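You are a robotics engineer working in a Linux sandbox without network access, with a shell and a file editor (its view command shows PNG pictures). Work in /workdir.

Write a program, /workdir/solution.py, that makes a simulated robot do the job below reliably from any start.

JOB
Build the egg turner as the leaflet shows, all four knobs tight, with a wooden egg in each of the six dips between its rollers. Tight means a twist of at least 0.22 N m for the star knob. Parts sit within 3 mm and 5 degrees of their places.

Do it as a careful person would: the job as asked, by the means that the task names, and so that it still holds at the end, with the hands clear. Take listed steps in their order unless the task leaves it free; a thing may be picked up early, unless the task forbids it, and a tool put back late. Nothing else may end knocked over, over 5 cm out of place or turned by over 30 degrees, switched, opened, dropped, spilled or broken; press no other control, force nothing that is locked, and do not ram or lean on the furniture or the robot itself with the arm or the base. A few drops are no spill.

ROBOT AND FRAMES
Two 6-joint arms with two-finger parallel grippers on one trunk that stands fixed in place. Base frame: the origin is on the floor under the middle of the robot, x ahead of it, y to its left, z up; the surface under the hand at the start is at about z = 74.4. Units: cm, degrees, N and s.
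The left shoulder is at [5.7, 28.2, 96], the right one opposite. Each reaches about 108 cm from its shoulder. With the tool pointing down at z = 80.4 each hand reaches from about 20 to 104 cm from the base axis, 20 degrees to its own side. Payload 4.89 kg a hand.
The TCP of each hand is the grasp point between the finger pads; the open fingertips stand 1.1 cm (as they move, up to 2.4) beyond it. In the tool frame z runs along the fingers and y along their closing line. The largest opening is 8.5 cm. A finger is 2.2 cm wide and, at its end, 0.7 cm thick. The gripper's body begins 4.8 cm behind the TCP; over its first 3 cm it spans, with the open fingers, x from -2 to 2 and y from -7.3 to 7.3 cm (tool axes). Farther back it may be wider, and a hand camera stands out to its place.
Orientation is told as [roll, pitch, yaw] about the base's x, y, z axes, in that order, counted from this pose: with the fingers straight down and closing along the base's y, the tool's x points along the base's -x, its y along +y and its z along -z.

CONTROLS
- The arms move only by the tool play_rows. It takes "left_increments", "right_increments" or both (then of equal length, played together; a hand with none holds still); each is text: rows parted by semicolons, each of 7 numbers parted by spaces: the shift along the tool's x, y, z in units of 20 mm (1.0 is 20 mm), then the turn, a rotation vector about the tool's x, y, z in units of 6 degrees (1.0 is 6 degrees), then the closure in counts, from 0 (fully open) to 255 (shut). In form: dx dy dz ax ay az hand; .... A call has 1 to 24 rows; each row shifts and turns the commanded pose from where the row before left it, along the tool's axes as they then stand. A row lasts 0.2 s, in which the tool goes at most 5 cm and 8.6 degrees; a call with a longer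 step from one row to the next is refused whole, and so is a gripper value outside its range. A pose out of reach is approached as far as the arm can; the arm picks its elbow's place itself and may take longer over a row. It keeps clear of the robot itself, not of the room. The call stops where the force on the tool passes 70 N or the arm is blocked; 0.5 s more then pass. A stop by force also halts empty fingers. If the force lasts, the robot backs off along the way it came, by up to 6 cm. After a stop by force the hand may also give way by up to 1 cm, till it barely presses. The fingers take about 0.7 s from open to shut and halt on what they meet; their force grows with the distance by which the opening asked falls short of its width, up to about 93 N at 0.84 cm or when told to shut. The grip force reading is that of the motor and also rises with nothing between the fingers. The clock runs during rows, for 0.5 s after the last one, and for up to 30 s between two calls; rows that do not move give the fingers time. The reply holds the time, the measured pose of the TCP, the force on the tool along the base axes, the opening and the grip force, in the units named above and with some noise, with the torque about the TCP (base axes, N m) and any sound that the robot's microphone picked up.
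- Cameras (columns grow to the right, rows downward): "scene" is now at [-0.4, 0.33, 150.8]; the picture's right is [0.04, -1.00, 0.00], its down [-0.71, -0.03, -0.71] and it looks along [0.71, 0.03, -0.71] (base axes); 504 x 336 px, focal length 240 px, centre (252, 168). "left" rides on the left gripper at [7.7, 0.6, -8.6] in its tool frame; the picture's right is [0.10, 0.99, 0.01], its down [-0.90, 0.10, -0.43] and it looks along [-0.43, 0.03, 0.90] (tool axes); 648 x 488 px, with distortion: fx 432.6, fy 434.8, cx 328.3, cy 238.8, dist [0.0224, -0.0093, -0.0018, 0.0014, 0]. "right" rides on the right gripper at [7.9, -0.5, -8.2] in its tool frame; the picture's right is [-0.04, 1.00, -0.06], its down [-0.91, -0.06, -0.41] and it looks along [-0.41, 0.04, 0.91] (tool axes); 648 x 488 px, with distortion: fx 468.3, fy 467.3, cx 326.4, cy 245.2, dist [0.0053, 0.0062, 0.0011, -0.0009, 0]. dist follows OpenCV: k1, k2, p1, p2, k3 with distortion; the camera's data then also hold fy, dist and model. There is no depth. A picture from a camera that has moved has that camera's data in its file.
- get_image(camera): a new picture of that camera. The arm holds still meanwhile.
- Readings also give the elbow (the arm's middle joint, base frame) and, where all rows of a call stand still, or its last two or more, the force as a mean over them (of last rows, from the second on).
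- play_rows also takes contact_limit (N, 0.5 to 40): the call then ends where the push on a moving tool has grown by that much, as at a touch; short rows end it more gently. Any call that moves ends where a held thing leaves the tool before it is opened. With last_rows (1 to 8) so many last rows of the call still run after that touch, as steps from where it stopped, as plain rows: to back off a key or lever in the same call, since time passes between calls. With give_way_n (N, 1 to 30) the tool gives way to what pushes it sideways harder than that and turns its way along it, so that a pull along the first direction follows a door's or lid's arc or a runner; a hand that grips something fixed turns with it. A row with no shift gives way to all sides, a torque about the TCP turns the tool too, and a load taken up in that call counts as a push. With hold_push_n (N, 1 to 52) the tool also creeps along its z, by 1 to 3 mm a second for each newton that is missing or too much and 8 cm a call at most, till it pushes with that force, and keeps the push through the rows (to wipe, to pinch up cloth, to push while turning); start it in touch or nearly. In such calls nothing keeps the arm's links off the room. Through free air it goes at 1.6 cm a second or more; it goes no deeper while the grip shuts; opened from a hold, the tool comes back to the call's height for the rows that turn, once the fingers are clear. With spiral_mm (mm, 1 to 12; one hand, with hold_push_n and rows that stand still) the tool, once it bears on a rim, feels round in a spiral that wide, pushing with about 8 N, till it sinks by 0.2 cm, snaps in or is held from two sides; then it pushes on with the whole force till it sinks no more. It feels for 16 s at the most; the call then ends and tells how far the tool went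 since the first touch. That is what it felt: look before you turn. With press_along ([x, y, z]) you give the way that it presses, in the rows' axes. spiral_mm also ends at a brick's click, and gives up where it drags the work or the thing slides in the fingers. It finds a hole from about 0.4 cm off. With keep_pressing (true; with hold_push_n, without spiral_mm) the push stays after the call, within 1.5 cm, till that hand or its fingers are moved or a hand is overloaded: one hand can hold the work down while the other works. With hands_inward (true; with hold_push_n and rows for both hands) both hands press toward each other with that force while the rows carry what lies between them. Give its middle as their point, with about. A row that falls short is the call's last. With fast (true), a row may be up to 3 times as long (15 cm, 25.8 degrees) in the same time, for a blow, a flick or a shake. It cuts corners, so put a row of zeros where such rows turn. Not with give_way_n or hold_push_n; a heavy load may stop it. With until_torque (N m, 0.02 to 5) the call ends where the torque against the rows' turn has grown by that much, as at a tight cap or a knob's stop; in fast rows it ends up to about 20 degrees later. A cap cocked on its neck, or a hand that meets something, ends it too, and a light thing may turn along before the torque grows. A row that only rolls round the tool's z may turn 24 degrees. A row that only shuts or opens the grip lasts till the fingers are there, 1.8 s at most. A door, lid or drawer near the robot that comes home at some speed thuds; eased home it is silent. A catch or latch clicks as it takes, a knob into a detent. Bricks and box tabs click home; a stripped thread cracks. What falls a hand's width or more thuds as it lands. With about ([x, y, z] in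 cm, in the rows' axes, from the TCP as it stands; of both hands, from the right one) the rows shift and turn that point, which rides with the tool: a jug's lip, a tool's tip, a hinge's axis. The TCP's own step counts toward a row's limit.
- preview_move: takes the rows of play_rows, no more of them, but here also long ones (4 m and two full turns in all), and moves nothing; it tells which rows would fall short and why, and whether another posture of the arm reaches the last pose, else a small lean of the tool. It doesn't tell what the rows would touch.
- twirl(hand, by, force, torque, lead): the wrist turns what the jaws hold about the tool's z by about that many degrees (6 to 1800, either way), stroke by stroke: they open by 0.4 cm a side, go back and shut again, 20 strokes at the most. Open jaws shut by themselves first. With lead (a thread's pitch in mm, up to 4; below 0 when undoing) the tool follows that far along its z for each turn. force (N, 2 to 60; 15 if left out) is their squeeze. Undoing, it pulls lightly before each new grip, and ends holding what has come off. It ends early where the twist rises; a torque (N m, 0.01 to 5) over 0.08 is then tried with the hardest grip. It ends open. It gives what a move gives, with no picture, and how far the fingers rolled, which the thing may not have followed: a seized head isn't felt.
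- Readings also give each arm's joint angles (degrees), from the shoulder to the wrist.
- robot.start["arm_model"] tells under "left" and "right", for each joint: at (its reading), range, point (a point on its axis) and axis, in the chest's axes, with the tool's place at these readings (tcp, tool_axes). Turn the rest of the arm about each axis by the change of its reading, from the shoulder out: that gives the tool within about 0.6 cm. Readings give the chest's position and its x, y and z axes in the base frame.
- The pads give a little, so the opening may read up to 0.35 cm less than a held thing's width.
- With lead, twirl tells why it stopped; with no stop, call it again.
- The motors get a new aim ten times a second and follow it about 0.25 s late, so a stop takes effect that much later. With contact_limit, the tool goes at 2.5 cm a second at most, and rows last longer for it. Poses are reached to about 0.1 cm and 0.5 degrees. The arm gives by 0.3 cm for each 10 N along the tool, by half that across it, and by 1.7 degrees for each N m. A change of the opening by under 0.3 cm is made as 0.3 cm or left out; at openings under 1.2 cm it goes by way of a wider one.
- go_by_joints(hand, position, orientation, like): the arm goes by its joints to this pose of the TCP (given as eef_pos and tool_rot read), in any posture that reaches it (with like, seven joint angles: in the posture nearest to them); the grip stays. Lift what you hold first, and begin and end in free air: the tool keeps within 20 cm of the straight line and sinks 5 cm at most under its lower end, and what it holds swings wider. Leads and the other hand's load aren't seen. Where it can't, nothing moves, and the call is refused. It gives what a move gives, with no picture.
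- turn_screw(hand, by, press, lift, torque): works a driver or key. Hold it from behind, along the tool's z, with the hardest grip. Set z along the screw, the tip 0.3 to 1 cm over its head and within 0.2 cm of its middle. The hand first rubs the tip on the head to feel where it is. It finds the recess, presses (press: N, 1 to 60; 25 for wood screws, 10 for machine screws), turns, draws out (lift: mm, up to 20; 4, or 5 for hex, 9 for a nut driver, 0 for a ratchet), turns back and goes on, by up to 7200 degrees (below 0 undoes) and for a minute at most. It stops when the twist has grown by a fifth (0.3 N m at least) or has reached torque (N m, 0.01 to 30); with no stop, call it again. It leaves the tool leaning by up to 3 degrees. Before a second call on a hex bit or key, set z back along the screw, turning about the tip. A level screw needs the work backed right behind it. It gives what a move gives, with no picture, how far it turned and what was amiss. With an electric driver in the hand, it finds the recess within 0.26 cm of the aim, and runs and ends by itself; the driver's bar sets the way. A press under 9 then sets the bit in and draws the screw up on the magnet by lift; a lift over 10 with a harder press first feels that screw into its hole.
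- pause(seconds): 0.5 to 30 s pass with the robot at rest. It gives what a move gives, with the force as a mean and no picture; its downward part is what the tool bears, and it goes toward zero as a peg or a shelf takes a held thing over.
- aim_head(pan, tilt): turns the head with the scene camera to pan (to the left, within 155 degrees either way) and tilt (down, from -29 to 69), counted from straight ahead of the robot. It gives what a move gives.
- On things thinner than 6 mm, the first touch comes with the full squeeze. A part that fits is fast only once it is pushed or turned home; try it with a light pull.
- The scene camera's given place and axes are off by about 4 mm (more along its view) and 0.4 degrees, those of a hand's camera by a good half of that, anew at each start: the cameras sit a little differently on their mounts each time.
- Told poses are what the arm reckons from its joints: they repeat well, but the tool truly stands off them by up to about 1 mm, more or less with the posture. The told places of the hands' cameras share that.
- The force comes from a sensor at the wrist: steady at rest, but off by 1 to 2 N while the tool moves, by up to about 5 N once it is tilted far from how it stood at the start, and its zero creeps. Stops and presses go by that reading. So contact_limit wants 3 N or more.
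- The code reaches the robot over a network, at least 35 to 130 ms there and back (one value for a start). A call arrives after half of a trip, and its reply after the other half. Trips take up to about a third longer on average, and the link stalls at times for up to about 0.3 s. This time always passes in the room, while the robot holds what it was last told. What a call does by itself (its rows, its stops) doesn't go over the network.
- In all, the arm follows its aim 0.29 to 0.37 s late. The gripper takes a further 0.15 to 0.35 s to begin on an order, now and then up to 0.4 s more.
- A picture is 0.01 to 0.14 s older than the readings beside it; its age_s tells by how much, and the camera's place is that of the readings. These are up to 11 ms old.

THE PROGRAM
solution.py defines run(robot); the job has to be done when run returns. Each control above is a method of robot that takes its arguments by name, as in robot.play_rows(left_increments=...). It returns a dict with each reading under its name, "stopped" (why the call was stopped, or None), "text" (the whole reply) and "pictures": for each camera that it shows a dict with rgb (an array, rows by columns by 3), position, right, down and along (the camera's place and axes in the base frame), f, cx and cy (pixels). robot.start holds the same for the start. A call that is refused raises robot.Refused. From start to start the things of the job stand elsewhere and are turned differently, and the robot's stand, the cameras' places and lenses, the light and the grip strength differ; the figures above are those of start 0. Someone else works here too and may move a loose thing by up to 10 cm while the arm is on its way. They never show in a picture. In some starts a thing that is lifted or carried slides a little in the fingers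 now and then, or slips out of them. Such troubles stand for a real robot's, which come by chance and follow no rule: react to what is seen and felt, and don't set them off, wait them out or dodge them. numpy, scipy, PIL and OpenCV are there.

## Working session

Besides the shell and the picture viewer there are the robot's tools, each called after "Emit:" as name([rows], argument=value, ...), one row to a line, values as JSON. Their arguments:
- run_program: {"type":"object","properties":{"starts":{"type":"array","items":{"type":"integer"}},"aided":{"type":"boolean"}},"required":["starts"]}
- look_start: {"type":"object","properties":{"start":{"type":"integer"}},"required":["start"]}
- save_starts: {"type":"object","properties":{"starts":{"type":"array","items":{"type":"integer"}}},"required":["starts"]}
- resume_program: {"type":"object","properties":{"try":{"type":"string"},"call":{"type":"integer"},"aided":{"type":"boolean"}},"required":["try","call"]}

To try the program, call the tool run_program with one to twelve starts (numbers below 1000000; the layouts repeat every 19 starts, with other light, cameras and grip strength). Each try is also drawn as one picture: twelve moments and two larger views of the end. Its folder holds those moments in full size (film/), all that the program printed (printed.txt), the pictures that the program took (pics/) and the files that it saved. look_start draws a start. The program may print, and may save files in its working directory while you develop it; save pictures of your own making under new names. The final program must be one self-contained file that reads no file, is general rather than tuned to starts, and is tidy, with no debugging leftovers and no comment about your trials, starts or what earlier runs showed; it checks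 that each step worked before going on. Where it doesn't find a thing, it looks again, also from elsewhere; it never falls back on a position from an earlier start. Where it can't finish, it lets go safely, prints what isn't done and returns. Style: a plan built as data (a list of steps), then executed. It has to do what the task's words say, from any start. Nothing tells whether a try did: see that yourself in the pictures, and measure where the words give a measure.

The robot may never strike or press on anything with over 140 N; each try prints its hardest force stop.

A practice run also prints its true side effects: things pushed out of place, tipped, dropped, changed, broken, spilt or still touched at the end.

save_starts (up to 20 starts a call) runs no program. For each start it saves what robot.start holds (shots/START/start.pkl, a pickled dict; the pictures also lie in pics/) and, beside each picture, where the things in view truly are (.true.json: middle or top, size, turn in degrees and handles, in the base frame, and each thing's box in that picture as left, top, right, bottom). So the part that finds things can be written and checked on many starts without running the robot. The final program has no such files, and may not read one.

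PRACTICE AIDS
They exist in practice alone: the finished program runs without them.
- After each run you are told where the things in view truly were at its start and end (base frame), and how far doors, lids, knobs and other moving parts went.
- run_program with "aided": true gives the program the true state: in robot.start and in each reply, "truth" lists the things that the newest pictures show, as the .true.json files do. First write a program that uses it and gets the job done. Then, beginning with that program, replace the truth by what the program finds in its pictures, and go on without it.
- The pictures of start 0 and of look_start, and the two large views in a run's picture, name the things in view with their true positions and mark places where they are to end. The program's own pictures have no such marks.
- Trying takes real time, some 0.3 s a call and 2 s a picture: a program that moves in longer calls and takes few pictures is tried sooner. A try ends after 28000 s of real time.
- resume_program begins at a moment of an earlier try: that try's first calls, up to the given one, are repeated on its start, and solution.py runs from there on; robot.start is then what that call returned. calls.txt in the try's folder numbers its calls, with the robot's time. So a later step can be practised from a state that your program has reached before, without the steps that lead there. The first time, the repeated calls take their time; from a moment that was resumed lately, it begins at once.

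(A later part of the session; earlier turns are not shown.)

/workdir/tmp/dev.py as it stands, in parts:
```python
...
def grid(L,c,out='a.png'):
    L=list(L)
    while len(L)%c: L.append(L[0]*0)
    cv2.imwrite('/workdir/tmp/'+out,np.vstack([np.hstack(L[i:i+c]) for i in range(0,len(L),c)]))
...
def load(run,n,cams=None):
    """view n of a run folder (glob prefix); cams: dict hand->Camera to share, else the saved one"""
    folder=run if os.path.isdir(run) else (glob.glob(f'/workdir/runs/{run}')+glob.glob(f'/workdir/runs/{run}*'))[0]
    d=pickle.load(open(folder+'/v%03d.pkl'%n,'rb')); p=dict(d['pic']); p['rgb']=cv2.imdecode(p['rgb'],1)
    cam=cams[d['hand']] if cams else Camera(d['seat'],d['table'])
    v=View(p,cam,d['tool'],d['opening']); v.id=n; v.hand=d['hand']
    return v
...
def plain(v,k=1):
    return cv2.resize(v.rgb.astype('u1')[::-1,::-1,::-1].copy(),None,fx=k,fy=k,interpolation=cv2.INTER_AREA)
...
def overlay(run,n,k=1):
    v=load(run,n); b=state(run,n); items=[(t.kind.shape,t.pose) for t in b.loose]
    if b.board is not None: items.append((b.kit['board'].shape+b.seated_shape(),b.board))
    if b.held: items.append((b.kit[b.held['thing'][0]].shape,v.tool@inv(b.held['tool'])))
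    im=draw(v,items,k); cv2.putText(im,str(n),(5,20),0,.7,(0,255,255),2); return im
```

Emit:
run_program(starts=[1,2,3,4,5,6,7,8,9,10,11,12], aided=true)

```text
start 1: the simulator could not run this start; take another

start 2: the simulator could not run this start; take another

start 3: the simulator could not run this start; take another

start 4: the program ran to its end; ended at 1872 s after 854 calls; force stops 0; side effects: none; picture: runs/021_start4/film.png
truly, at the start (base frame, cm): turner base board middle [86.7, 13.0, 77.5], turned -88.0 degrees; notched rail middle [80.4, 59.2, 75.6], turned -13.0 degrees; blue keeper strip middle [76.3, 45.1, 74.3], turned 8.0 degrees; notched rail middle [78.4, 49.6, 75.6], turned 10.0 degrees; blue keeper strip middle [74.5, 37.3, 74.3], turned 13.0 degrees; red push bar middle [83.4, 32.9, 75.3], turned 0.0 degrees; beech roller middle [89.9, -13.8, 76.5], turned -81.0 degrees; beech roller middle [90.9, -20.4, 76.5], turned -81.0 degrees; beech roller middle [92.0, -27.0, 76.5], turned -81.0 degrees; beech roller middle [93.0, -33.6, 76.5], turned -81.0 degrees; white wooden egg middle [66.4, 28.0, 76.3], turned -88.0 degrees; white wooden egg middle [66.8, 21.6, 76.3], turned 82.0 degrees; white wooden egg middle [67.2, 15.1, 76.3], turned 94.0 degrees; white wooden egg middle [67.6, 8.7, 76.3], turned 84.0 degrees; white wooden egg middle [67.2, 2.2, 76.3], turned 87.0 degrees; white wooden egg middle [68.4, -4.2, 76.3], turned 100.0 degrees
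truly, at the end (base frame, cm): turner base board middle [84.3, 12.9, 77.5], turned -86.0 degrees; notched rail middle [74.1, 12.1, 77.4], turned 94.0 degrees; blue keeper strip middle [91.4, 13.5, 79.9], turned -86.0 degrees; notched rail middle [91.5, 13.4, 77.4], turned -86.0 degrees; blue keeper strip middle [74.3, 12.2, 79.9], turned -86.0 degrees; red push bar middle [93.9, 13.7, 81.9], turned -86.0 degrees; beech roller middle [83.4, 22.5, 78.6], turned -86.0 degrees; beech roller middle [84.3, 9.7, 78.6], turned -86.0 degrees; beech roller middle [84.8, 3.2, 78.6], turned -86.0 degrees; beech roller middle [83.8, 16.0, 78.6], turned -86.0 degrees; white wooden egg middle [86.4, 19.5, 80.4], turned -85.0 degrees; white wooden egg middle [79.1, 19.0, 80.3], turned -88.0 degrees; white wooden egg middle [87.3, 6.6, 80.4], turned -86.0 degrees; white wooden egg middle [86.9, 13.1, 80.5], turned -85.0 degrees; white wooden egg middle [80.2, 6.1, 80.4], turned -82.0 degrees; white wooden egg middle [79.7, 12.5, 80.5], turned -86.0 degrees

start 5: the simulator could not run this start; take another

start 6: the program ran to its end; ended at 245 s after 112 calls; force stops 0; side effects: none; picture: runs/021_start6/film.png
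truly, at the start (base frame, cm): turner base board middle [86.2, 2.7, 77.7], turned -93.0 degrees; notched rail middle [79.7, 51.0, 75.7], turned -150.0 degrees; blue keeper strip middle [74.6, 33.9, 74.4], turned 9.0 degrees; notched rail middle [78.5, 38.3, 75.7], turned 8.0 degrees; blue keeper strip middle [77.1, 28.0, 74.4], turned 0.0 degrees; red push bar middle [86.2, 23.8, 75.5], turned 2.0 degrees; beech roller middle [87.2, -25.5, 76.7], turned -58.0 degrees; beech roller middle [90.8, -31.2, 76.7], turned -58.0 degrees; beech roller middle [94.3, -36.9, 76.7], turned -58.0 degrees; beech roller middle [97.9, -42.6, 76.7], turned -58.0 degrees; white wooden egg middle [68.9, 19.1, 76.5], turned 113.0 degrees; white wooden egg middle [68.3, 12.6, 76.5], turned -119.0 degrees; white wooden egg middle [67.6, 6.2, 76.5], turned -96.0 degrees; white wooden egg middle [66.9, -0.3, 76.5], turned 84.0 degrees; white wooden egg middle [66.3, -6.8, 76.5], turned 90.0 degrees; white wooden egg middle [65.6, -13.3, 76.5], turned 84.0 degrees
truly, at the end (base frame, cm): turner base board middle [84.9, 2.8, 77.7], turned -93.0 degrees; notched rail middle [81.2, 44.0, 74.8], turned -165.0 degrees; blue keeper strip middle [74.6, 33.9, 74.4], turned 9.0 degrees; notched rail middle [74.6, 3.3, 77.6], turned -93.0 degrees; blue keeper strip middle [77.1, 28.0, 74.4], turned 0.0 degrees; red push bar middle [86.2, 23.8, 75.5], turned 2.0 degrees; beech roller middle [87.2, -25.5, 76.7], turned -58.0 degrees; beech roller middle [90.8, -31.2, 76.7], turned -58.0 degrees; beech roller middle [94.3, -36.9, 76.7], turned -58.0 degrees; beech roller middle [97.9, -42.6, 76.7], turned -58.0 degrees; white wooden egg middle [68.9, 19.1, 76.5], turned 113.0 degrees; white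 wooden egg middle [68.3, 12.6, 76.5], turned -119.0 degrees; white wooden egg middle [67.6, 6.2, 76.5], turned -96.0 degrees; white wooden egg middle [66.9, -0.3, 76.5], turned 84.0 degrees; white wooden egg middle [66.3, -6.8, 76.5], turned 90.0 degrees; white wooden egg middle [65.6, -13.3, 76.5], turned 84.0 degrees

start 7: the simulator could not run this start; take another

start 8: the program did not end by itself; ended at 72 s after 36 calls; force stops 0; side effects: none; picture: runs/021_start8/film.png
truly, at the start (base frame, cm): turner base board middle [84.7, 9.3, 77.9], turned -92.0 degrees; notched rail middle [82.2, 59.0, 75.9], turned 156.0 degrees; blue keeper strip middle [80.1, 40.2, 74.6], turned 9.0 degrees; notched rail middle [85.7, 48.7, 75.9], turned 172.0 degrees; blue keeper strip middle [81.3, 34.5, 74.6], turned 3.0 degrees; red push bar middle [79.7, 29.7, 75.7], turned 5.0 degrees; beech roller middle [85.7, -16.9, 76.9], turned -89.0 degrees; beech roller middle [85.8, -23.6, 76.9], turned -89.0 degrees; beech roller middle [85.9, -30.2, 76.9], turned -89.0 degrees; beech roller middle [86.0, -36.8, 76.9], turned -89.0 degrees; white wooden egg middle [63.4, -24.6, 76.1], turned 12.0 degrees; white wooden egg middle [66.4, 16.6, 76.7], turned 87.0 degrees; white wooden egg middle [66.1, 10.1, 76.7], turned 116.0 degrees; white wooden egg middle [65.8, 3.8, 76.7], turned 100.0 degrees; white wooden egg middle [65.4, -2.6, 76.7], turned -73.0 degrees; white wooden egg middle [65.1, -9.1, 76.7], turned 87.0 degrees
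truly, at the end (base frame, cm): turner base board middle [84.7, 9.3, 77.9], turned -92.0 degrees; notched rail middle [82.2, 59.0, 75.9], turned 156.0 degrees; blue keeper strip middle [80.1, 40.2, 74.6], turned 9.0 degrees; notched rail middle [85.7, 48.7, 75.9], turned 172.0 degrees; blue keeper strip middle [81.3, 34.5, 74.6], turned 3.0 degrees; red push bar middle [79.7, 29.7, 75.7], turned 5.0 degrees; beech roller middle [85.7, -16.9, 76.9], turned -89.0 degrees; beech roller middle [85.8, -23.6, 76.9], turned -89.0 degrees; beech roller middle [85.9, -30.2, 76.9], turned -89.0 degrees; beech roller middle [86.0, -36.8, 76.9], turned -89.0 degrees; white wooden egg middle [63.4, -24.6, 76.1], turned 12.0 degrees; white wooden egg middle [66.4, 16.6, 76.7], turned 87.0 degrees; white wooden egg middle [66.1, 10.1, 76.7], turned 116.0 degrees; white wooden egg middle [65.8, 3.8, 76.7], turned 100.0 degrees; white wooden egg middle [65.4, -2.6, 76.7], turned -73.0 degrees; white wooden egg middle [65.1, -9.1, 76.7], turned 87.0 degrees

start 9: the program ran to its end; ended at 730 s after 331 calls; force stops 0; side effects: turner knob1 is still touched; picture: runs/021_start9/film.png
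truly, at the start (base frame, cm): turner base board middle [88.1, 13.0, 77.1], turned -88.0 degrees; notched rail middle [85.0, 33.4, 75.2], turned -175.0 degrees; blue keeper strip middle [79.0, 41.9, 73.9], turned 6.0 degrees; notched rail middle [76.7, 48.0, 75.2], turned -2.0 degrees; blue keeper strip middle [73.0, 37.4, 73.9], turned 6.0 degrees; red push bar middle [86.1, 60.1, 75.0], turned 154.0 degrees; beech roller middle [85.2, -11.7, 76.1], turned -76.0 degrees; beech roller middle [86.7, -18.0, 76.1], turned -78.0 degrees; beech roller middle [88.2, -24.2, 76.1], turned -76.0 degrees; beech roller middle [89.8, -30.4, 76.1], turned -76.0 degrees; white wooden egg middle [66.3, 26.6, 75.9], turned -54.0 degrees; white wooden egg middle [67.2, 20.4, 75.9], turned 98.0 degrees; white wooden egg middle [68.1, 14.2, 75.9], turned -66.0 degrees; white wooden egg middle [69.0, 8.0, 75.9], turned 126.0 degrees; white wooden egg middle [69.9, 2.0, 75.9], turned 70.0 degrees; white wooden egg middle [70.8, -4.2, 75.9], turned 113.0 degrees
truly, at the end (base frame, cm): turner base board middle [85.5, 13.1, 77.1], turned -87.0 degrees; notched rail middle [92.4, 13.4, 77.0], turned 93.0 degrees; blue keeper strip middle [92.5, 13.4, 79.3], turned -87.0 degrees; notched rail middle [75.8, 12.6, 77.0], turned 93.0 degrees; blue keeper strip middle [75.8, 12.7, 79.3], turned -87.0 degrees; red push bar middle [86.1, 60.1, 75.0], turned 154.0 degrees; beech roller middle [85.0, 22.4, 78.1], turned -87.0 degrees; beech roller middle [85.2, 16.1, 78.1], turned -87.0 degrees; beech roller middle [85.9, 3.8, 78.1], turned -87.0 degrees; beech roller middle [85.5, 9.9, 78.1], turned -87.0 degrees; white wooden egg middle [66.3, 26.6, 75.9], turned -54.0 degrees; white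 wooden egg middle [67.2, 20.4, 75.9], turned 98.0 degrees; white wooden egg middle [68.1, 14.2, 75.9], turned -66.0 degrees; white wooden egg middle [69.0, 8.0, 75.9], turned 126.0 degrees; white wooden egg middle [69.9, 2.0, 75.9], turned 71.0 degrees; white wooden egg middle [70.8, -4.2, 75.9], turned 113.0 degrees

start 10: the program ran to its end; ended at 590 s after 276 calls; force stops 0; side effects: none; picture: runs/021_start10/film.png
truly, at the start (base frame, cm): turner base board middle [90.3, 5.1, 77.4], turned -88.0 degrees; notched rail middle [98.2, 48.3, 75.7], turned -4.0 degrees; blue keeper strip middle [83.5, 38.1, 74.5], turned 1.0 degrees; notched rail middle [87.7, 24.3, 75.7], turned 0.0 degrees; blue keeper strip middle [86.0, 31.7, 74.5], turned -6.0 degrees; red push bar middle [94.4, 43.7, 75.5], turned -2.0 degrees; beech roller middle [86.0, -15.8, 76.6], turned -82.0 degrees; beech roller middle [86.8, -21.7, 76.6], turned -82.0 degrees; beech roller middle [87.6, -27.6, 76.6], turned -82.0 degrees; beech roller middle [88.4, -33.5, 76.6], turned -82.0 degrees; white wooden egg middle [65.6, -25.0, 75.8], turned -5.0 degrees; white wooden egg middle [69.5, 13.8, 76.3], turned -55.0 degrees; white wooden egg middle [70.0, 8.0, 76.3], turned 65.0 degrees; white wooden egg middle [70.5, 2.2, 76.3], turned 117.0 degrees; white wooden egg middle [71.0, -3.5, 76.3], turned 95.0 degrees; white wooden egg middle [71.5, -9.3, 76.3], turned -97.0 degrees
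truly, at the end (base frame, cm): turner base board middle [86.3, 5.1, 77.4], turned -88.0 degrees; notched rail middle [92.8, 5.2, 77.3], turned -88.0 degrees; blue keeper strip middle [77.3, 4.7, 79.5], turned -88.0 degrees; notched rail middle [77.3, 4.6, 77.3], turned -88.0 degrees; blue keeper strip middle [92.7, 5.3, 79.5], turned -88.0 degrees; red push bar middle [94.4, 43.7, 75.5], turned -2.0 degrees; beech roller middle [86.2, 2.0, 78.3], turned -88.0 degrees; beech roller middle [86.5, -3.7, 78.3], turned -88.0 degrees; beech roller middle [85.6, 13.6, 78.3], turned -88.0 degrees; beech roller middle [86.0, 7.8, 78.3], turned -88.0 degrees; white wooden egg middle [65.6, -25.0, 75.8], turned -5.0 degrees; white wooden egg middle [69.5, 13.8, 76.3], turned -55.0 degrees; white wooden egg middle [70.0, 8.0, 76.3], turned 66.0 degrees; white wooden egg middle [70.5, 2.2, 76.3], turned 117.0 degrees; white wooden egg middle [71.0, -3.5, 76.3], turned 95.0 degrees; white wooden egg middle [71.5, -9.3, 76.3], turned -97.0 degrees

start 11: the simulator could not run this start; take another

start 12: the program ran to its end; ended at 346 s after 150 calls; force stops 0; side effects: turner roller1 is still touched; picture: runs/021_start12/film.png
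truly, at the start (base frame, cm): turner base board middle [92.4, 1.3, 76.7], turned -88.0 degrees; notched rail middle [84.5, 49.7, 74.8], turned 177.0 degrees; blue keeper strip middle [89.8, 33.7, 73.6], turned 5.0 degrees; notched rail middle [85.1, 41.4, 74.8], turned 11.0 degrees; blue keeper strip middle [91.2, 28.6, 73.6], turned 3.0 degrees; red push bar middle [92.1, 20.5, 74.7], turned 9.0 degrees; beech roller middle [90.4, -25.1, 75.8], turned -105.0 degrees; beech roller middle [88.8, -31.0, 75.8], turned -105.0 degrees; beech roller middle [87.3, -37.0, 75.8], turned -105.0 degrees; beech roller middle [85.7, -42.9, 75.8], turned -105.0 degrees; white wooden egg middle [72.6, 16.7, 75.5], turned 100.0 degrees; white wooden egg middle [72.2, 10.8, 75.5], turned -105.0 degrees; white wooden egg middle [71.7, 4.9, 75.5], turned 77.0 degrees; white wooden egg middle [71.3, -1.1, 75.5], turned 86.0 degrees; white wooden egg middle [70.9, -7.0, 75.5], turned 78.0 degrees; white wooden egg middle [70.5, -12.9, 75.5], turned 85.0 degrees
truly, at the end (base frame, cm): turner base board middle [88.4, 1.2, 76.7], turned -88.0 degrees; notched rail middle [79.0, 0.8, 76.6], turned -88.0 degrees; blue keeper strip middle [89.8, 33.7, 73.6], turned 5.0 degrees; notched rail middle [95.0, 1.4, 76.6], turned -88.0 degrees; blue keeper strip middle [91.2, 28.6, 73.6], turned 3.0 degrees; red push bar middle [92.1, 20.5, 74.7], turned 9.0 degrees; beech roller middle [90.4, -25.1, 75.8], turned -105.0 degrees; beech roller middle [88.2, 4.1, 77.6], turned -88.0 degrees; beech roller middle [87.3, -37.0, 75.8], turned -105.0 degrees; beech roller middle [87.8, 10.0, 77.6], turned -88.0 degrees; white wooden egg middle [72.6, 16.7, 75.5], turned 100.0 degrees; white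 wooden egg middle [72.2, 10.8, 75.5], turned -105.0 degrees; white wooden egg middle [71.7, 4.9, 75.5], turned 77.0 degrees; white wooden egg middle [71.3, -1.1, 75.5], turned 86.0 degrees; white wooden egg middle [70.9, -7.0, 75.5], turned 78.0 degrees; white wooden egg middle [70.5, -12.9, 75.5], turned 85.0 degrees
```

```bash
cd /workdir; df -h . | tail -1; ls -d runs/021*; for s in 1 2 3 4 5 6 7 8 9 10 11 12; do echo "--- $s $(ls runs/021_start$s 2>/dev/null | wc -l)"; grep -E "TROUBLE|REPLY|stock|Error" runs/021_start$s/printed.txt 2>/dev/null | cut -c1-220; done
```

```text
/dev/vda        252G  2.5G   79G   4% /
runs/021_start1
runs/021_start10
runs/021_start11
runs/021_start12
runs/021_start2
runs/021_start3
runs/021_start4
runs/021_start5
runs/021_start6
runs/021_start7
runs/021_start8
runs/021_start9
--- 1 17
--- 2 17
--- 3 17
--- 4 194
c151 v50 REPLY play_rows stopped in row 4 (right hand): the held thing left the tool; the commanded pose is now the measured one []
c151 v50 TROUBLE the right arm was stopped: stopped in row 4 (right hand): the held thing left the tool; the commanded pose is now the measured one
c170 v58 stock [tray strip strip bar roller knob knob knob knob egg egg egg egg egg egg]
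c688 v108 TROUBLE the bar is no longer where it was
c705 v116 stock [tray bar egg egg egg egg egg egg]
--- 5 17
--- 6 51
c45 v15 REPLY play_rows stopped in row 7 (left hand): the held thing left the tool; the commanded pose is now the measured one []
c45 v15 TROUBLE the left arm was stopped: stopped in row 7 (left hand): the held thing left the tool; the commanded pose is now the measured one
c62 v23 stock [tray rail strip strip bar roller roller roller roller knob knob knob knob egg egg egg egg egg egg]
c71 v25 REPLY play_rows stopped in row 4 (left hand): the held thing left the tool; the commanded pose is now the measured one []
c71 v25 TROUBLE the left arm was stopped: stopped in row 4 (left hand): the held thing left the tool; the commanded pose is now the measured one
c89 v33 stock [tray rail strip strip bar roller roller roller roller knob knob knob knob egg egg egg egg egg egg]
c112 v40 TROUBLE no rail can be brought there
--- 7 17
--- 8 20
--- 9 101
c329 v81 TROUBLE the knob does not catch on its stud
--- 10 93
c274 v74 TROUBLE play_rows was refused: row 1 steps farther than a row can; nothing moved
--- 11 17
--- 12 64
c47 v15 REPLY play_rows stopped in row 5 (left hand): the held thing left the tool; the commanded pose is now the measured one []
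c47 v15 TROUBLE the left arm was stopped: stopped in row 5 (left hand): the held thing left the tool; the commanded pose is now the measured one
c66 v23 stock [tray rail rail strip strip bar roller roller roller roller knob knob knob knob egg egg egg egg egg egg]
c148 v49 TROUBLE the roller stopped 0.3 cm short of its seat
```

```bash
cd /workdir && free -m; dmesg 2>/dev/null | grep -iE "killed process|out of memory" | tail -8 | cut -c1-200; ls -la runs/021_start1 | head -30; tail -c 300 runs/021_start8/printed.txt; ls -la --time-style=full-iso runs/021_start4 | awk '{print $7,$9}' | grep -E "ck|v00[0]|v01[34]" | sort | cut -c1-8,19-
```

```text
               total        used        free      shared  buff/cache   available
Mem:            3984         284        3784          13          79        3699
Swap:              0           0           0
total 6188
drwxr-xr-x  4 agent agent   4096 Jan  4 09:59 .
drwxr-xr-x 43 agent agent   4096 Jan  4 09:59 ..
drwxr-xr-x  2 agent agent   4096 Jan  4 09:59 .link
drwxr-xr-x  2 agent agent   4096 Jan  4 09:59 pics
-rw-r--r--  1 agent agent      0 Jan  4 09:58 printed.txt
-rw-r--r--  1 agent agent  61809 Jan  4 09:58 solution.py
-rw-r--r--  1 agent agent 369514 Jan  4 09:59 v000.pkl
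-rw-r--r--  1 agent agent 386989 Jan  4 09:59 v001.pkl
-rw-r--r--  1 agent agent 392258 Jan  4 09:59 v002.pkl
-rw-r--r--  1 agent agent 397776 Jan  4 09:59 v003.pkl
-rw-r--r--  1 agent agent 398513 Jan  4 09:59 v004.pkl
-rw-r--r--  1 agent agent 407854 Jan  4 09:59 v005.pkl
-rw-r--r--  1 agent agent 396638 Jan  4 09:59 v006.pkl
-rw-r--r--  1 agent agent 500101 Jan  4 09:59 v007.pkl
-rw-r--r--  1 agent agent 504486 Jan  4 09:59 v008.pkl
-rw-r--r--  1 agent agent 503367 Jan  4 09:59 v009.pkl
-rw-r--r--  1 agent agent 507872 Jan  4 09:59 v010.pkl
-rw-r--r--  1 agent agent 489836 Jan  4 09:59 v011.pkl
-rw-r--r--  1 agent agent 485880 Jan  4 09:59 v012.pkl
-rw-r--r--  1 agent agent 484963 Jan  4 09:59 v013.pkl
09:59:45 v000.pkl
10:09:59 v013.pkl
10:10:57 ck36.pkl
10:11:15 v014.pkl
10:12:02 ck60.pkl
10:12:57 ck82.pkl
10:13:35 ck103.pkl
10:14:11 ck123.pkl
10:14:44 ck143.pkl
10:15:41 ck170.pkl
10:16:18 ck190.pkl
10:16:48 ck211.pkl
10:17:19 ck231.pkl
10:22:35 ck315.pkl
10:28:32 ck398.pkl
10:42:29 ck601.pkl
10:50:40 ck685.pkl
10:51:30 ck705.pkl
10:52:18 ck726.pkl
10:52:47 ck746.pkl
10:53:24 ck768.pkl
10:53:58 ck790.pkl
10:54:31 ck811.pkl
10:55:02 ck832.pkl
10:55:36 ck854.pkl
```

```bash
cd /workdir && for s in 9 10 12; do echo "--- $s"; grep -v "   torque" runs/021_start$s/printed.txt | grep -v '^ *$' | tail -$((s==9?36:20)) | cut -c1-170; done
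```

```text
--- 9
c275 v74 tight 1800 0.38 [-1.60 0.30 1.60] 2.59
c280 v76 board 0.73 0.74 164 <-0.05 0.04 0.00 | 0.00 0.00 -0.10>
c280 v76 seated knob 0.88 99 <-0.02 -0.01 0.08 | 0.00 0.02 0.36>
c280 v76 == CHECKPOINT knob clock 622.10
c280 v76 hold knob [-13.50 -9.70 6.50 0] left <0.00 0.00 3.52 | 0.00 0.00 0.00> 90 1.10 -0.55
c282 v77 follow knob 0.96 47 <0.06 -0.00 0.00 | 0.00 0.00 0.34>
c284 v78 follow knob 0.89 50 <0.05 -0.01 0.00 | 0.00 0.00 0.11>
c287 v78 width 2.59 2.66 30.50
c290 v79 in hand 0.00 0 <0.00 0.00 0.00 | -0.00 0.00 0.00>
c291 v80    own <0.02 -0.01 0.00 | -0.00 0.30 -0.00>
c291 v80 in hand 0.56 27 <0.03 -0.01 0.00 | -0.00 0.00 0.00>
c291 v80 board 0.88 0.98 113 <-0.06 0.03 0.00 | 0.00 0.00 -0.01>
c293 v81 in hand 0.51 27 <-0.02 -0.00 -0.00 | -0.00 0.00 0.00>
c296 v81 touch 0.56 0.40
c297 v81 turned 0.54 2.90
c298 v81 pull 0.54 -1.50
c301 v81 touch 0.83 1.80
c302 v81 turned 0.69 -0.30
c303 v81 pull 0.80 0.40
c306 v81 touch 0.93 0.80
c307 v81 turned 0.93 2.50
c308 v81 pull 1.07 -0.40
c311 v81 touch 0.95 0.30
c312 v81 turned 0.93 2.00
c313 v81 pull 1.01 -0.50
c316 v81 touch 0.91 1.40
c317 v81 turned 0.92 3.10
c318 v81 pull 1.01 0.80
c321 v81 touch 0.94 0.70
c322 v81 turned 0.94 3.00
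c323 v81 pull 1.05 0.30
c326 v81 touch 0.57 0.50
c327 v81 turned 0.55 0.70
c328 v81 pull 0.55 -1.50
c329 v81 TROUBLE the knob does not catch on its stud
c329 v81 == CHECKPOINT stuck clock 729.60
--- 10
c203 v69 board 0.72 0.68 238 <0.04 -0.05 0.00 | 0.00 0.00 -0.07>
c203 v69 seated strip 0.88 275 <-0.16 0.04 -0.06 | 0.00 -0.09 -0.08>
c203 v69 == CHECKPOINT knob clock 415.10
c203 v69 hold knob [-13.50 6.90 6.50 0] left <0.00 0.00 3.39 | 0.00 0.00 0.00> 75 1.10 -0.55
c205 v70 follow knob 0.96 48 <-0.07 -0.05 -0.00 | 0.00 0.00 0.14>
c207 v71 follow knob 0.86 50 <0.05 0.00 0.00 | 0.00 0.00 0.14>
c210 v71 width 2.40 2.47 38.10
c213 v72 in hand 0.00 0 <0.00 0.00 -0.00 | 0.00 0.00 0.00>
c214 v73    own <-0.02 -0.01 -0.00 | 0.00 0.46 0.00>
c214 v73 in hand 0.70 26 <0.00 -0.01 -0.00 | 0.00 0.00 0.00>
c214 v73 board 0.78 0.86 101 <0.01 0.07 0.00 | 0.00 0.00 0.16>
c216 v74 in hand 0.78 26 <0.00 -0.00 0.00 | -0.00 0.00 -0.00>
c219 v74 touch 0.43 0.50
c220 v74 turned 0.44 0.10
c221 v74 pull 0.44 -4.50
c222 v74 stroke 180 <0.00 0.00 3.39 | 0.00 0.00 180.00>
c263 v74 stop 1620 -0.12 [0.60 -0.10 0.20] 2.40
c272 v74 stop 1800 -0.32 [0.30 0.50 0.40] 2.44
c274 v74 TROUBLE play_rows was refused: row 1 steps farther than a row can; nothing moved
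c274 v74 == CHECKPOINT stuck clock 589.20
--- 12
c133 v44 board 0.88 0.84 168 <-0.01 -0.00 0.00 | 0.00 0.00 -0.05>
c133 v44 seated roller 0.89 259 <-0.12 -0.06 0.11 | 0.00 0.07 0.02>
c133 v44 == CHECKPOINT roller clock 316.70
c133 v44 hold roller [-3.10 -1.40 4.70 90] right <-3.35 0.00 1.39 | 0.00 0.00 0.00> 0 0.60 -0.09
c135 v45 follow roller 0.91 158 <-0.00 0.08 -0.01 | -0.00 0.01 -0.11>
c137 v46 follow roller 0.93 97 <0.03 -0.00 0.01 | 0.00 0.01 0.05>
c140 v46 width 3.41 3.47 64.10
c143 v46    truth held [85.00 4.00 89.70] 0 [87.60 91.80] mine <83.98 3.98 89.92 | 0.10 -0.20 1.60>
c143 v47 in hand 0.98 104 <0.12 -0.06 0.19 | 0.00 -0.06 0.00>
c144 v47    truth held [85.00 4.00 89.70] 0 [87.60 91.80] mine <83.98 3.98 89.92 | 0.10 -0.26 1.60>
c144 v48    own <0.09 0.05 0.00 | -0.00 -0.36 0.10>
c144 v48 in hand 0.86 41 <0.09 0.06 -0.00 | 0.00 0.00 0.00>
c144 v48 board 0.91 0.85 146 <-0.03 0.03 0.00 | 0.00 0.00 0.01>
c146 v48    truth held [88.20 4.10 80.50] 0 [78.40 82.60] mine <87.01 4.06 80.73 | 0.10 -0.26 1.60>
c146 v49 in hand 0.92 41 <0.00 0.02 0.00 | 0.00 0.00 0.00>
c148 v49 lowered True 0.28 [0.10 0.50 -1.30] [-0.07 0.09 0.03]
c148 v49 TROUBLE the roller stopped 0.3 cm short of its seat
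c148 v49 == CHECKPOINT stuck clock 345.50
c149 v49    truth held [88.10 4.10 77.60] 0 [75.50 79.70] mine <86.99 4.11 77.84 | 0.10 -0.16 1.60>
c150 v50    truth held [88.20 4.10 77.60] 0 [75.60 79.70] mine <86.99 4.11 77.84 | 0.10 -0.16 1.60>
```

```bash
cd /workdir && python3 - <<'E'
exec(open('tmp/dev.py').read())
grid([overlay('021_start6',14,.8),overlay('021_start6',17,.8),overlay('021_start6',27,.8),overlay('021_start12',8,.8),overlay('021_start12',17,.8),overlay('021_start4',57,.8)],3)
E
for s in 4 9 10 12; do echo "--- $s"; grep -E "in hand" runs/021_start$s/printed.txt | awk '{gsub(/[<>|]/,""); if ($6>10 && ($7^2>.03||$9^2>.03||$11^2>1)) print}' | cut -c1-100; done
```

```text
--- 4
c48 v16 in hand 0.82 133 -0.04 -0.01 0.15  0.00 3.85 0.00
--- 9
--- 10
c152 v51 in hand 0.99 111 -0.01 0.04 0.18  -0.00 -0.12 0.00
--- 12
c79 v26 in hand 0.81 174 -0.13 0.12 0.04  0.00 1.52 0.00
c123 v40 in hand 0.88 93 0.01 -0.05 -0.01  0.00 4.97 -0.00
c143 v47 in hand 0.98 104 0.12 -0.06 0.19  0.00 -0.06 0.00Traceback (most recent call last):
  File "<stdin>", line 2, in <module>
  File "<string>", line 66, in overlay
  File "<string>", line 10, in draw
  File "<string>", line 347, in match_edges
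  File "<string>", line 286, in tones
  File "<string>", line 279, in normal_colours
TypeError: unsupported operand type(s) for -: 'float' and 'NoneType'
```

View /workdir/tmp/a.png

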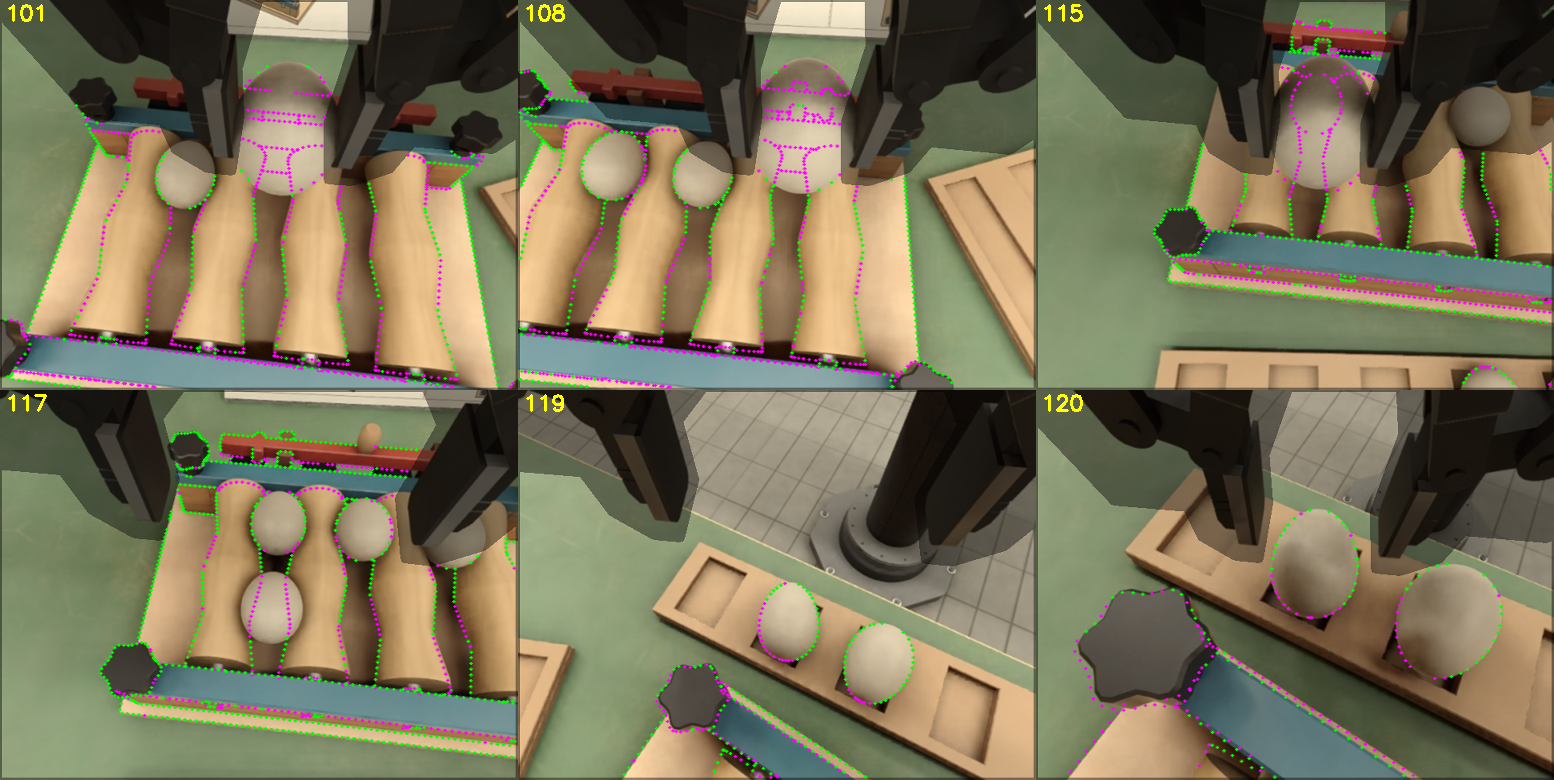

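```bash
cd /workdir && python3 - <<'E'
exec(open('tmp/dev.py').read())
grid([plain(load('021_start6',8),.8),overlay('021_start6',17,.8),overlay('021_start6',27,.8),plain(load('021_start12',8),.8),overlay('021_start12',17,.8),overlay('021_start4',57,.8)],3)
E
```

```text
(no output)
```

View /workdir/tmp/a.png

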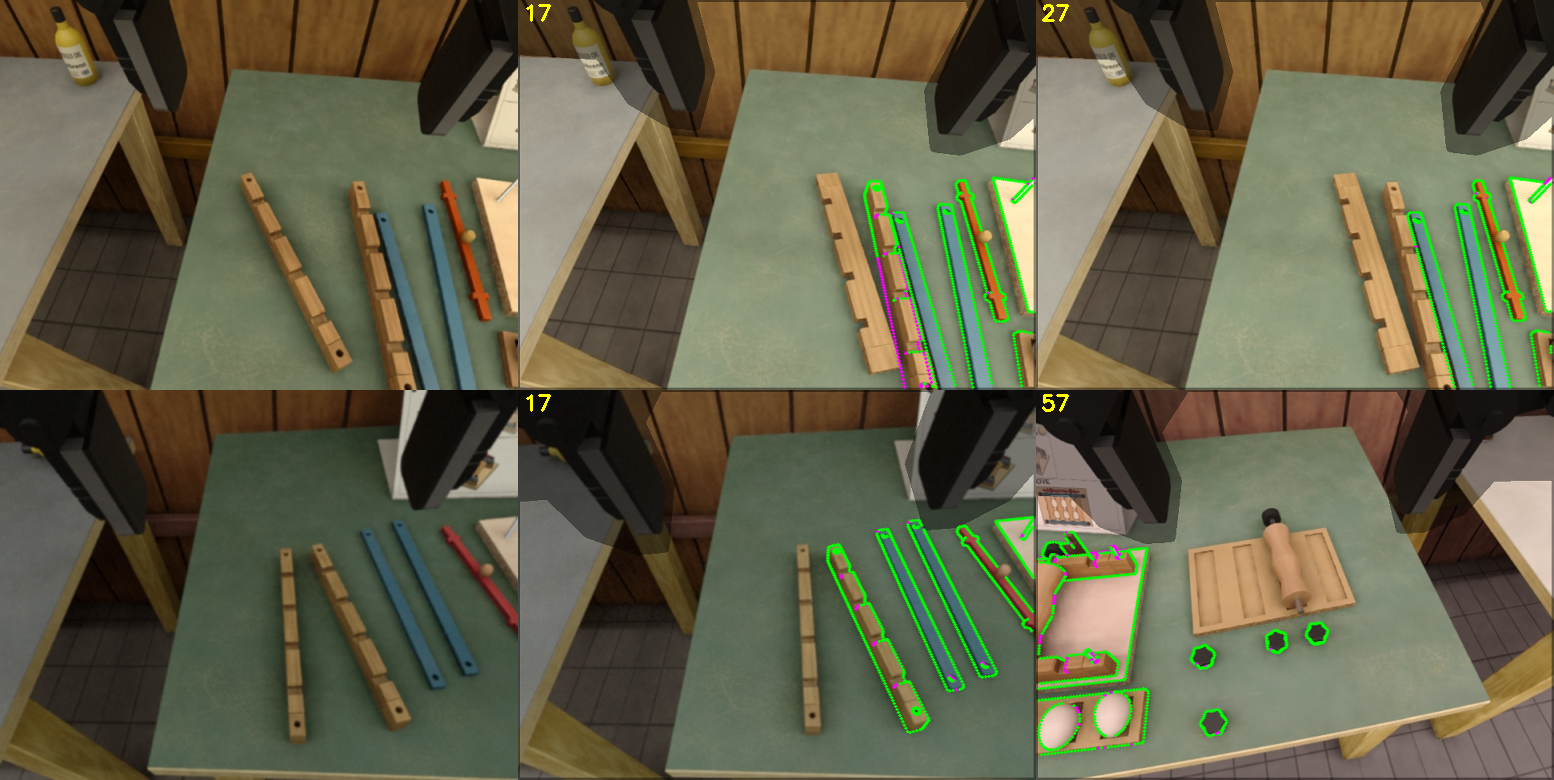

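```bash
cd /workdir && for s in 4 12; do echo "--- $s"; grep -E "hold |in hand|truth held|lowered|seated" runs/021_start$s/printed.txt | awk '/hold /{k=0; printf "\n%s %s %s:", $1,$4,$9} /truth held/{k++; if(k==1) {gsub(/[][<>]/,""); printf " dxyz %.2f %.2f %.2f tilt %s", $5-$12,$6-$13,$7-$14,$8}} /in hand/{gsub(/[<>]/,""); printf " (%s %s %s p%s)",$7,$8,$9,$12} /lowered/{printf " low %s",$5} /seated/{gsub(/[<>]/,""); printf " seat %s %s %s",$7,$8,$9}' | sed 's/-0\.00/0/g; s/0\.00/0/g'; echo; done
```

```text
--- 4

c36 rail left: dxyz -0.01 0.13 1.15 tilt 4 (-0.04 -0.01 0.15 p3.85) (0 -0.03 0.03 p0) (0 0 0.03 p0) low 0.16 seat -0.05 -0.09 -0.04
c60 rail left: dxyz 0.11 0.04 1.83 tilt 0 (-0.04 0.02 0.03 p-0.06) (0.06 0.05 0 p0) (-0.01 -0.04 0 p0) low 0.05 seat 0.06 0.06 -0.06
c82 roller right: dxyz 1.24 0.09 -0.18 tilt 0 (0.01 0.01 0.11 p0.48) (-0.04 0.03 0 p0) (0.07 0.01 0.01 p0) low 0.16 seat 0.14 -0.02 -0.08
c103 roller right: dxyz 1.16 0 -0.08 tilt 0 (0.02 0 0.10 p0.27) (-0.02 0.02 0 p0) (0.02 0.01 0 p0) low 0.12 seat 0.11 -0.09 -0.03
c123 roller right: dxyz 1.21 0.11 -0.10 tilt 0 (0.02 0 0.11 p0.22) (0.03 0.02 0 p0) (0.02 0.01 0 p0) low 0.15 seat 0.06 0.01 0
c143 roller right:
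c170 roller right: dxyz 1.23 0.02 -0.10 tilt 31 (0 0.02 0.08 p0.23) (-0.04 -0.02 -0.01 p0) (0.06 0.01 0 p0) low 0.11 seat 0.09 -0.02 -0.01
c190 strip left: dxyz -0.04 0.03 0.49 tilt 0 (0.02 -0.03 0.02 p0) (0 -0.01 0 p0) (-0.03 -0.02 0 p0) low 0.68 seat 0.09 0.07 -0.01
c211 strip left: dxyz -0.06 0.06 0.50 tilt 0 (0.03 -0.04 0.05 p0.18) (0 -0.01 0 p0) (-0.02 0.02 0 p0) low 0.08 seat 0.13 0.01 -0.03
c231 knob left: (0 0 0 p0) (0.01 0 0 p0) (-0.01 0.01 0 p0) seat -0.02 0.01 0.02
c315 knob left: (0 0 0 p0) (0.01 0 0 p0) (-0.01 0.01 0 p0) seat -0.02 0.02 0.02
c398 knob left: (0 0 0 p0) (-0.04 -0.01 0 p0) (0.02 0.01 0 p0) seat 0.03 -0.01 -0.02
c601 knob right: (0.01 0.01 0.04 p0.14) (0.05 0.01 0 p0) (0 0.01 0 p0) seat -0.04 0.05 0.04
c685 bar left:
c705 bar left: dxyz -0.13 -0.03 1.69 tilt 0 (-0.02 0.02 -0.06 p-0.33) (0.02 0 0 p0) (0.03 -0.01 0 p0) low -0.10 seat -0.07 -0.03 -0.11
c726 egg left: dxyz 0.14 -0.03 -0.32 tilt 5 (0 0 0 p0) (0.09 0.01 0 p0) (-0.02 0 0 p0) low 1.03 seat 0.21 -0.03 0.23
c746 egg left: dxyz -0.01 -0.05 -0.25 tilt 5 (0 0 0 p0) (0.09 0 0 p0) (0.04 0 0 p0) low 1.08 seat 0.20 -0.03 0.32
c768 egg left: dxyz -0.05 -0.06 -0.18 tilt 4 (0 0 0 p0) (0.12 0.01 0 p0) (0.01 0 0 p0) low 1.06 seat 0.10 -0.01 0.36
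c790 egg left: dxyz -0.09 -0.04 -0.31 tilt 5 (0 0 0 p0) (0.07 -0.01 0 p0) (0.01 0.01 0 p0) low 1.00 seat 0.13 -0.08 0.07
c811 egg left: dxyz -0.06 -0.03 -0.15 tilt 5 (0 0 0 p0) (0.12 0 0 p0) (0.07 0.01 0 p0) low 1.19 seat 0.28 0 0.24
c832 egg right: dxyz -0.12 -0.04 -0.13 tilt 5 (0 0 0 p0) (0.07 0.01 0 p0) (0.06 -0.01 0 p0) low 1.02 seat 0.29 0 0.15
--- 12

c37 rail left:
c66 rail left: dxyz 0.02 0.01 1.47 tilt 1 (-0.13 0.12 0.04 p1.52) (-0.11 0 0.02 p0) (0.03 0 0.03 p0) low 0.12 seat -0.01 -0.04 0.14
c91 rail left: dxyz 0.04 0.05 1.84 tilt 0 (-0.09 0.07 -0.02 p-0.17) (-0.09 -0.02 -0.01 p0) (0.06 0 -0.01 p0) low 0 seat -0.04 0.02 0.10
c112 roller right: dxyz 1.06 0.06 -0.43 tilt 4 (0.01 -0.05 -0.01 p4.97) (-0.13 0.01 0 p0) (-0.03 0.02 0 p0) low 0.10 seat -0.12 -0.06 0.11
c133 roller right: dxyz 1.02 0.02 -0.22 tilt 0 (0.12 -0.06 0.19 p-0.06) (0.09 0.06 0 p0) (0 0.02 0 p0) low 0.28
```

```bash
cd /workdir && grep -E "touch|turned|pull|stroke|stop |tight|CHECKPOINT knob" runs/021_start4/printed.txt | cut -c1-100; grep -A14 "c263 " runs/021_start10/printed.txt | cut -c1-90; sed -n '222,232p' runs/021_start10/calls.txt
```

```text
c231 v79 == CHECKPOINT knob clock 502.90
c247 v84 touch 0.69 0.30
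c248 v84 turned 0.67 -0.10
c249 v84 pull 0.67 -2.50
c250 v84 stroke 180 <0.00 0.00 3.57 | 0.00 0.00 120.00>
c302 v84 stop 2160 -0.11 [-1.30 0.10 0.80] 2.73
c310 v84 tight 2160 0.44 [-0.90 -0.20 0.40] 2.73
c315 v86 == CHECKPOINT knob clock 711.20
c331 v91 touch 0.73 0.60
c332 v91 turned 0.71 1.20
c333 v91 pull 0.71 -3.20
c334 v91 stroke 180 <0.00 0.00 3.57 | 0.00 0.00 120.00>
c386 v91 stop 2160 -0.14 [-0.60 2.40 0.50] 2.67
c393 v91 tight 2160 0.38 [0.90 0.10 0.30] 2.73
c398 v93 == CHECKPOINT knob clock 920.90
c414 v98 touch 0.66 1.40
c415 v98 turned 0.61 0.80
c416 v98 pull 0.61 -0.50
c419 v98 touch 0.40 3.40
c420 v98 turned 0.63 4.20
c421 v98 pull 0.75 -0.50
c424 v98 touch 0.40 17.40
c425 v98 turned 1.00 17.70
c426 v98 pull 1.79 17.10
c429 v98 touch 0.68 0.70
c430 v98 turned 0.65 -0.20
c431 v98 pull 0.65 -1.90
c432 v98 stroke 60 <-0.53 0.00 3.49 | 0.00 -18.00 0.00>
c584 v98 stop 2220 -0.04 [3.50 0.70 -0.90] 2.73
c592 v98 stop 2280 -0.20 [-0.50 -0.20 -0.70] 2.73
c596 v98 tight 2280 0.44 [-1.70 3.50 0.20] 2.67
c601 v100 == CHECKPOINT knob clock 1320.90
c618 v105 touch 0.83 -0.10
c619 v105 turned 0.80 1.40
c620 v105 pull 0.80 -2.20
c621 v105 stroke 180 <0.00 0.00 3.57 | 0.00 0.00 120.00>
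c673 v105 stop 2160 -0.14 [0.60 0.80 0.90] 2.67
c680 v105 tight 2160 0.39 [-1.40 -0.50 2.20] 2.73
c263 v74 stop 1620 -0.12 [0.60 -0.10 0.20] 2.40
c264 v74    torque 0.16
c265 v74    torque 0.17
c266 v74    torque 0.22
c267 v74    torque 0.29
c268 v74    torque 0.35
c272 v74 stop 1800 -0.32 [0.30 0.50 0.40] 2.44
c274 v74 TROUBLE play_rows was refused: row 1 steps farther than a row can; nothing moved
c274 v74 == CHECKPOINT stuck clock 589.20
                                                                                          
222 450.2 s play_rows
223 452.0 s play_rows
224 457.7 s play_rows
225 459.5 s play_rows
226 461.0 s play_rows
227 466.1 s play_rows
228 467.5 s play_rows
229 470.7 s play_rows
230 472.3 s play_rows
231 477.4 s play_rows
232 478.9 s play_rows
```

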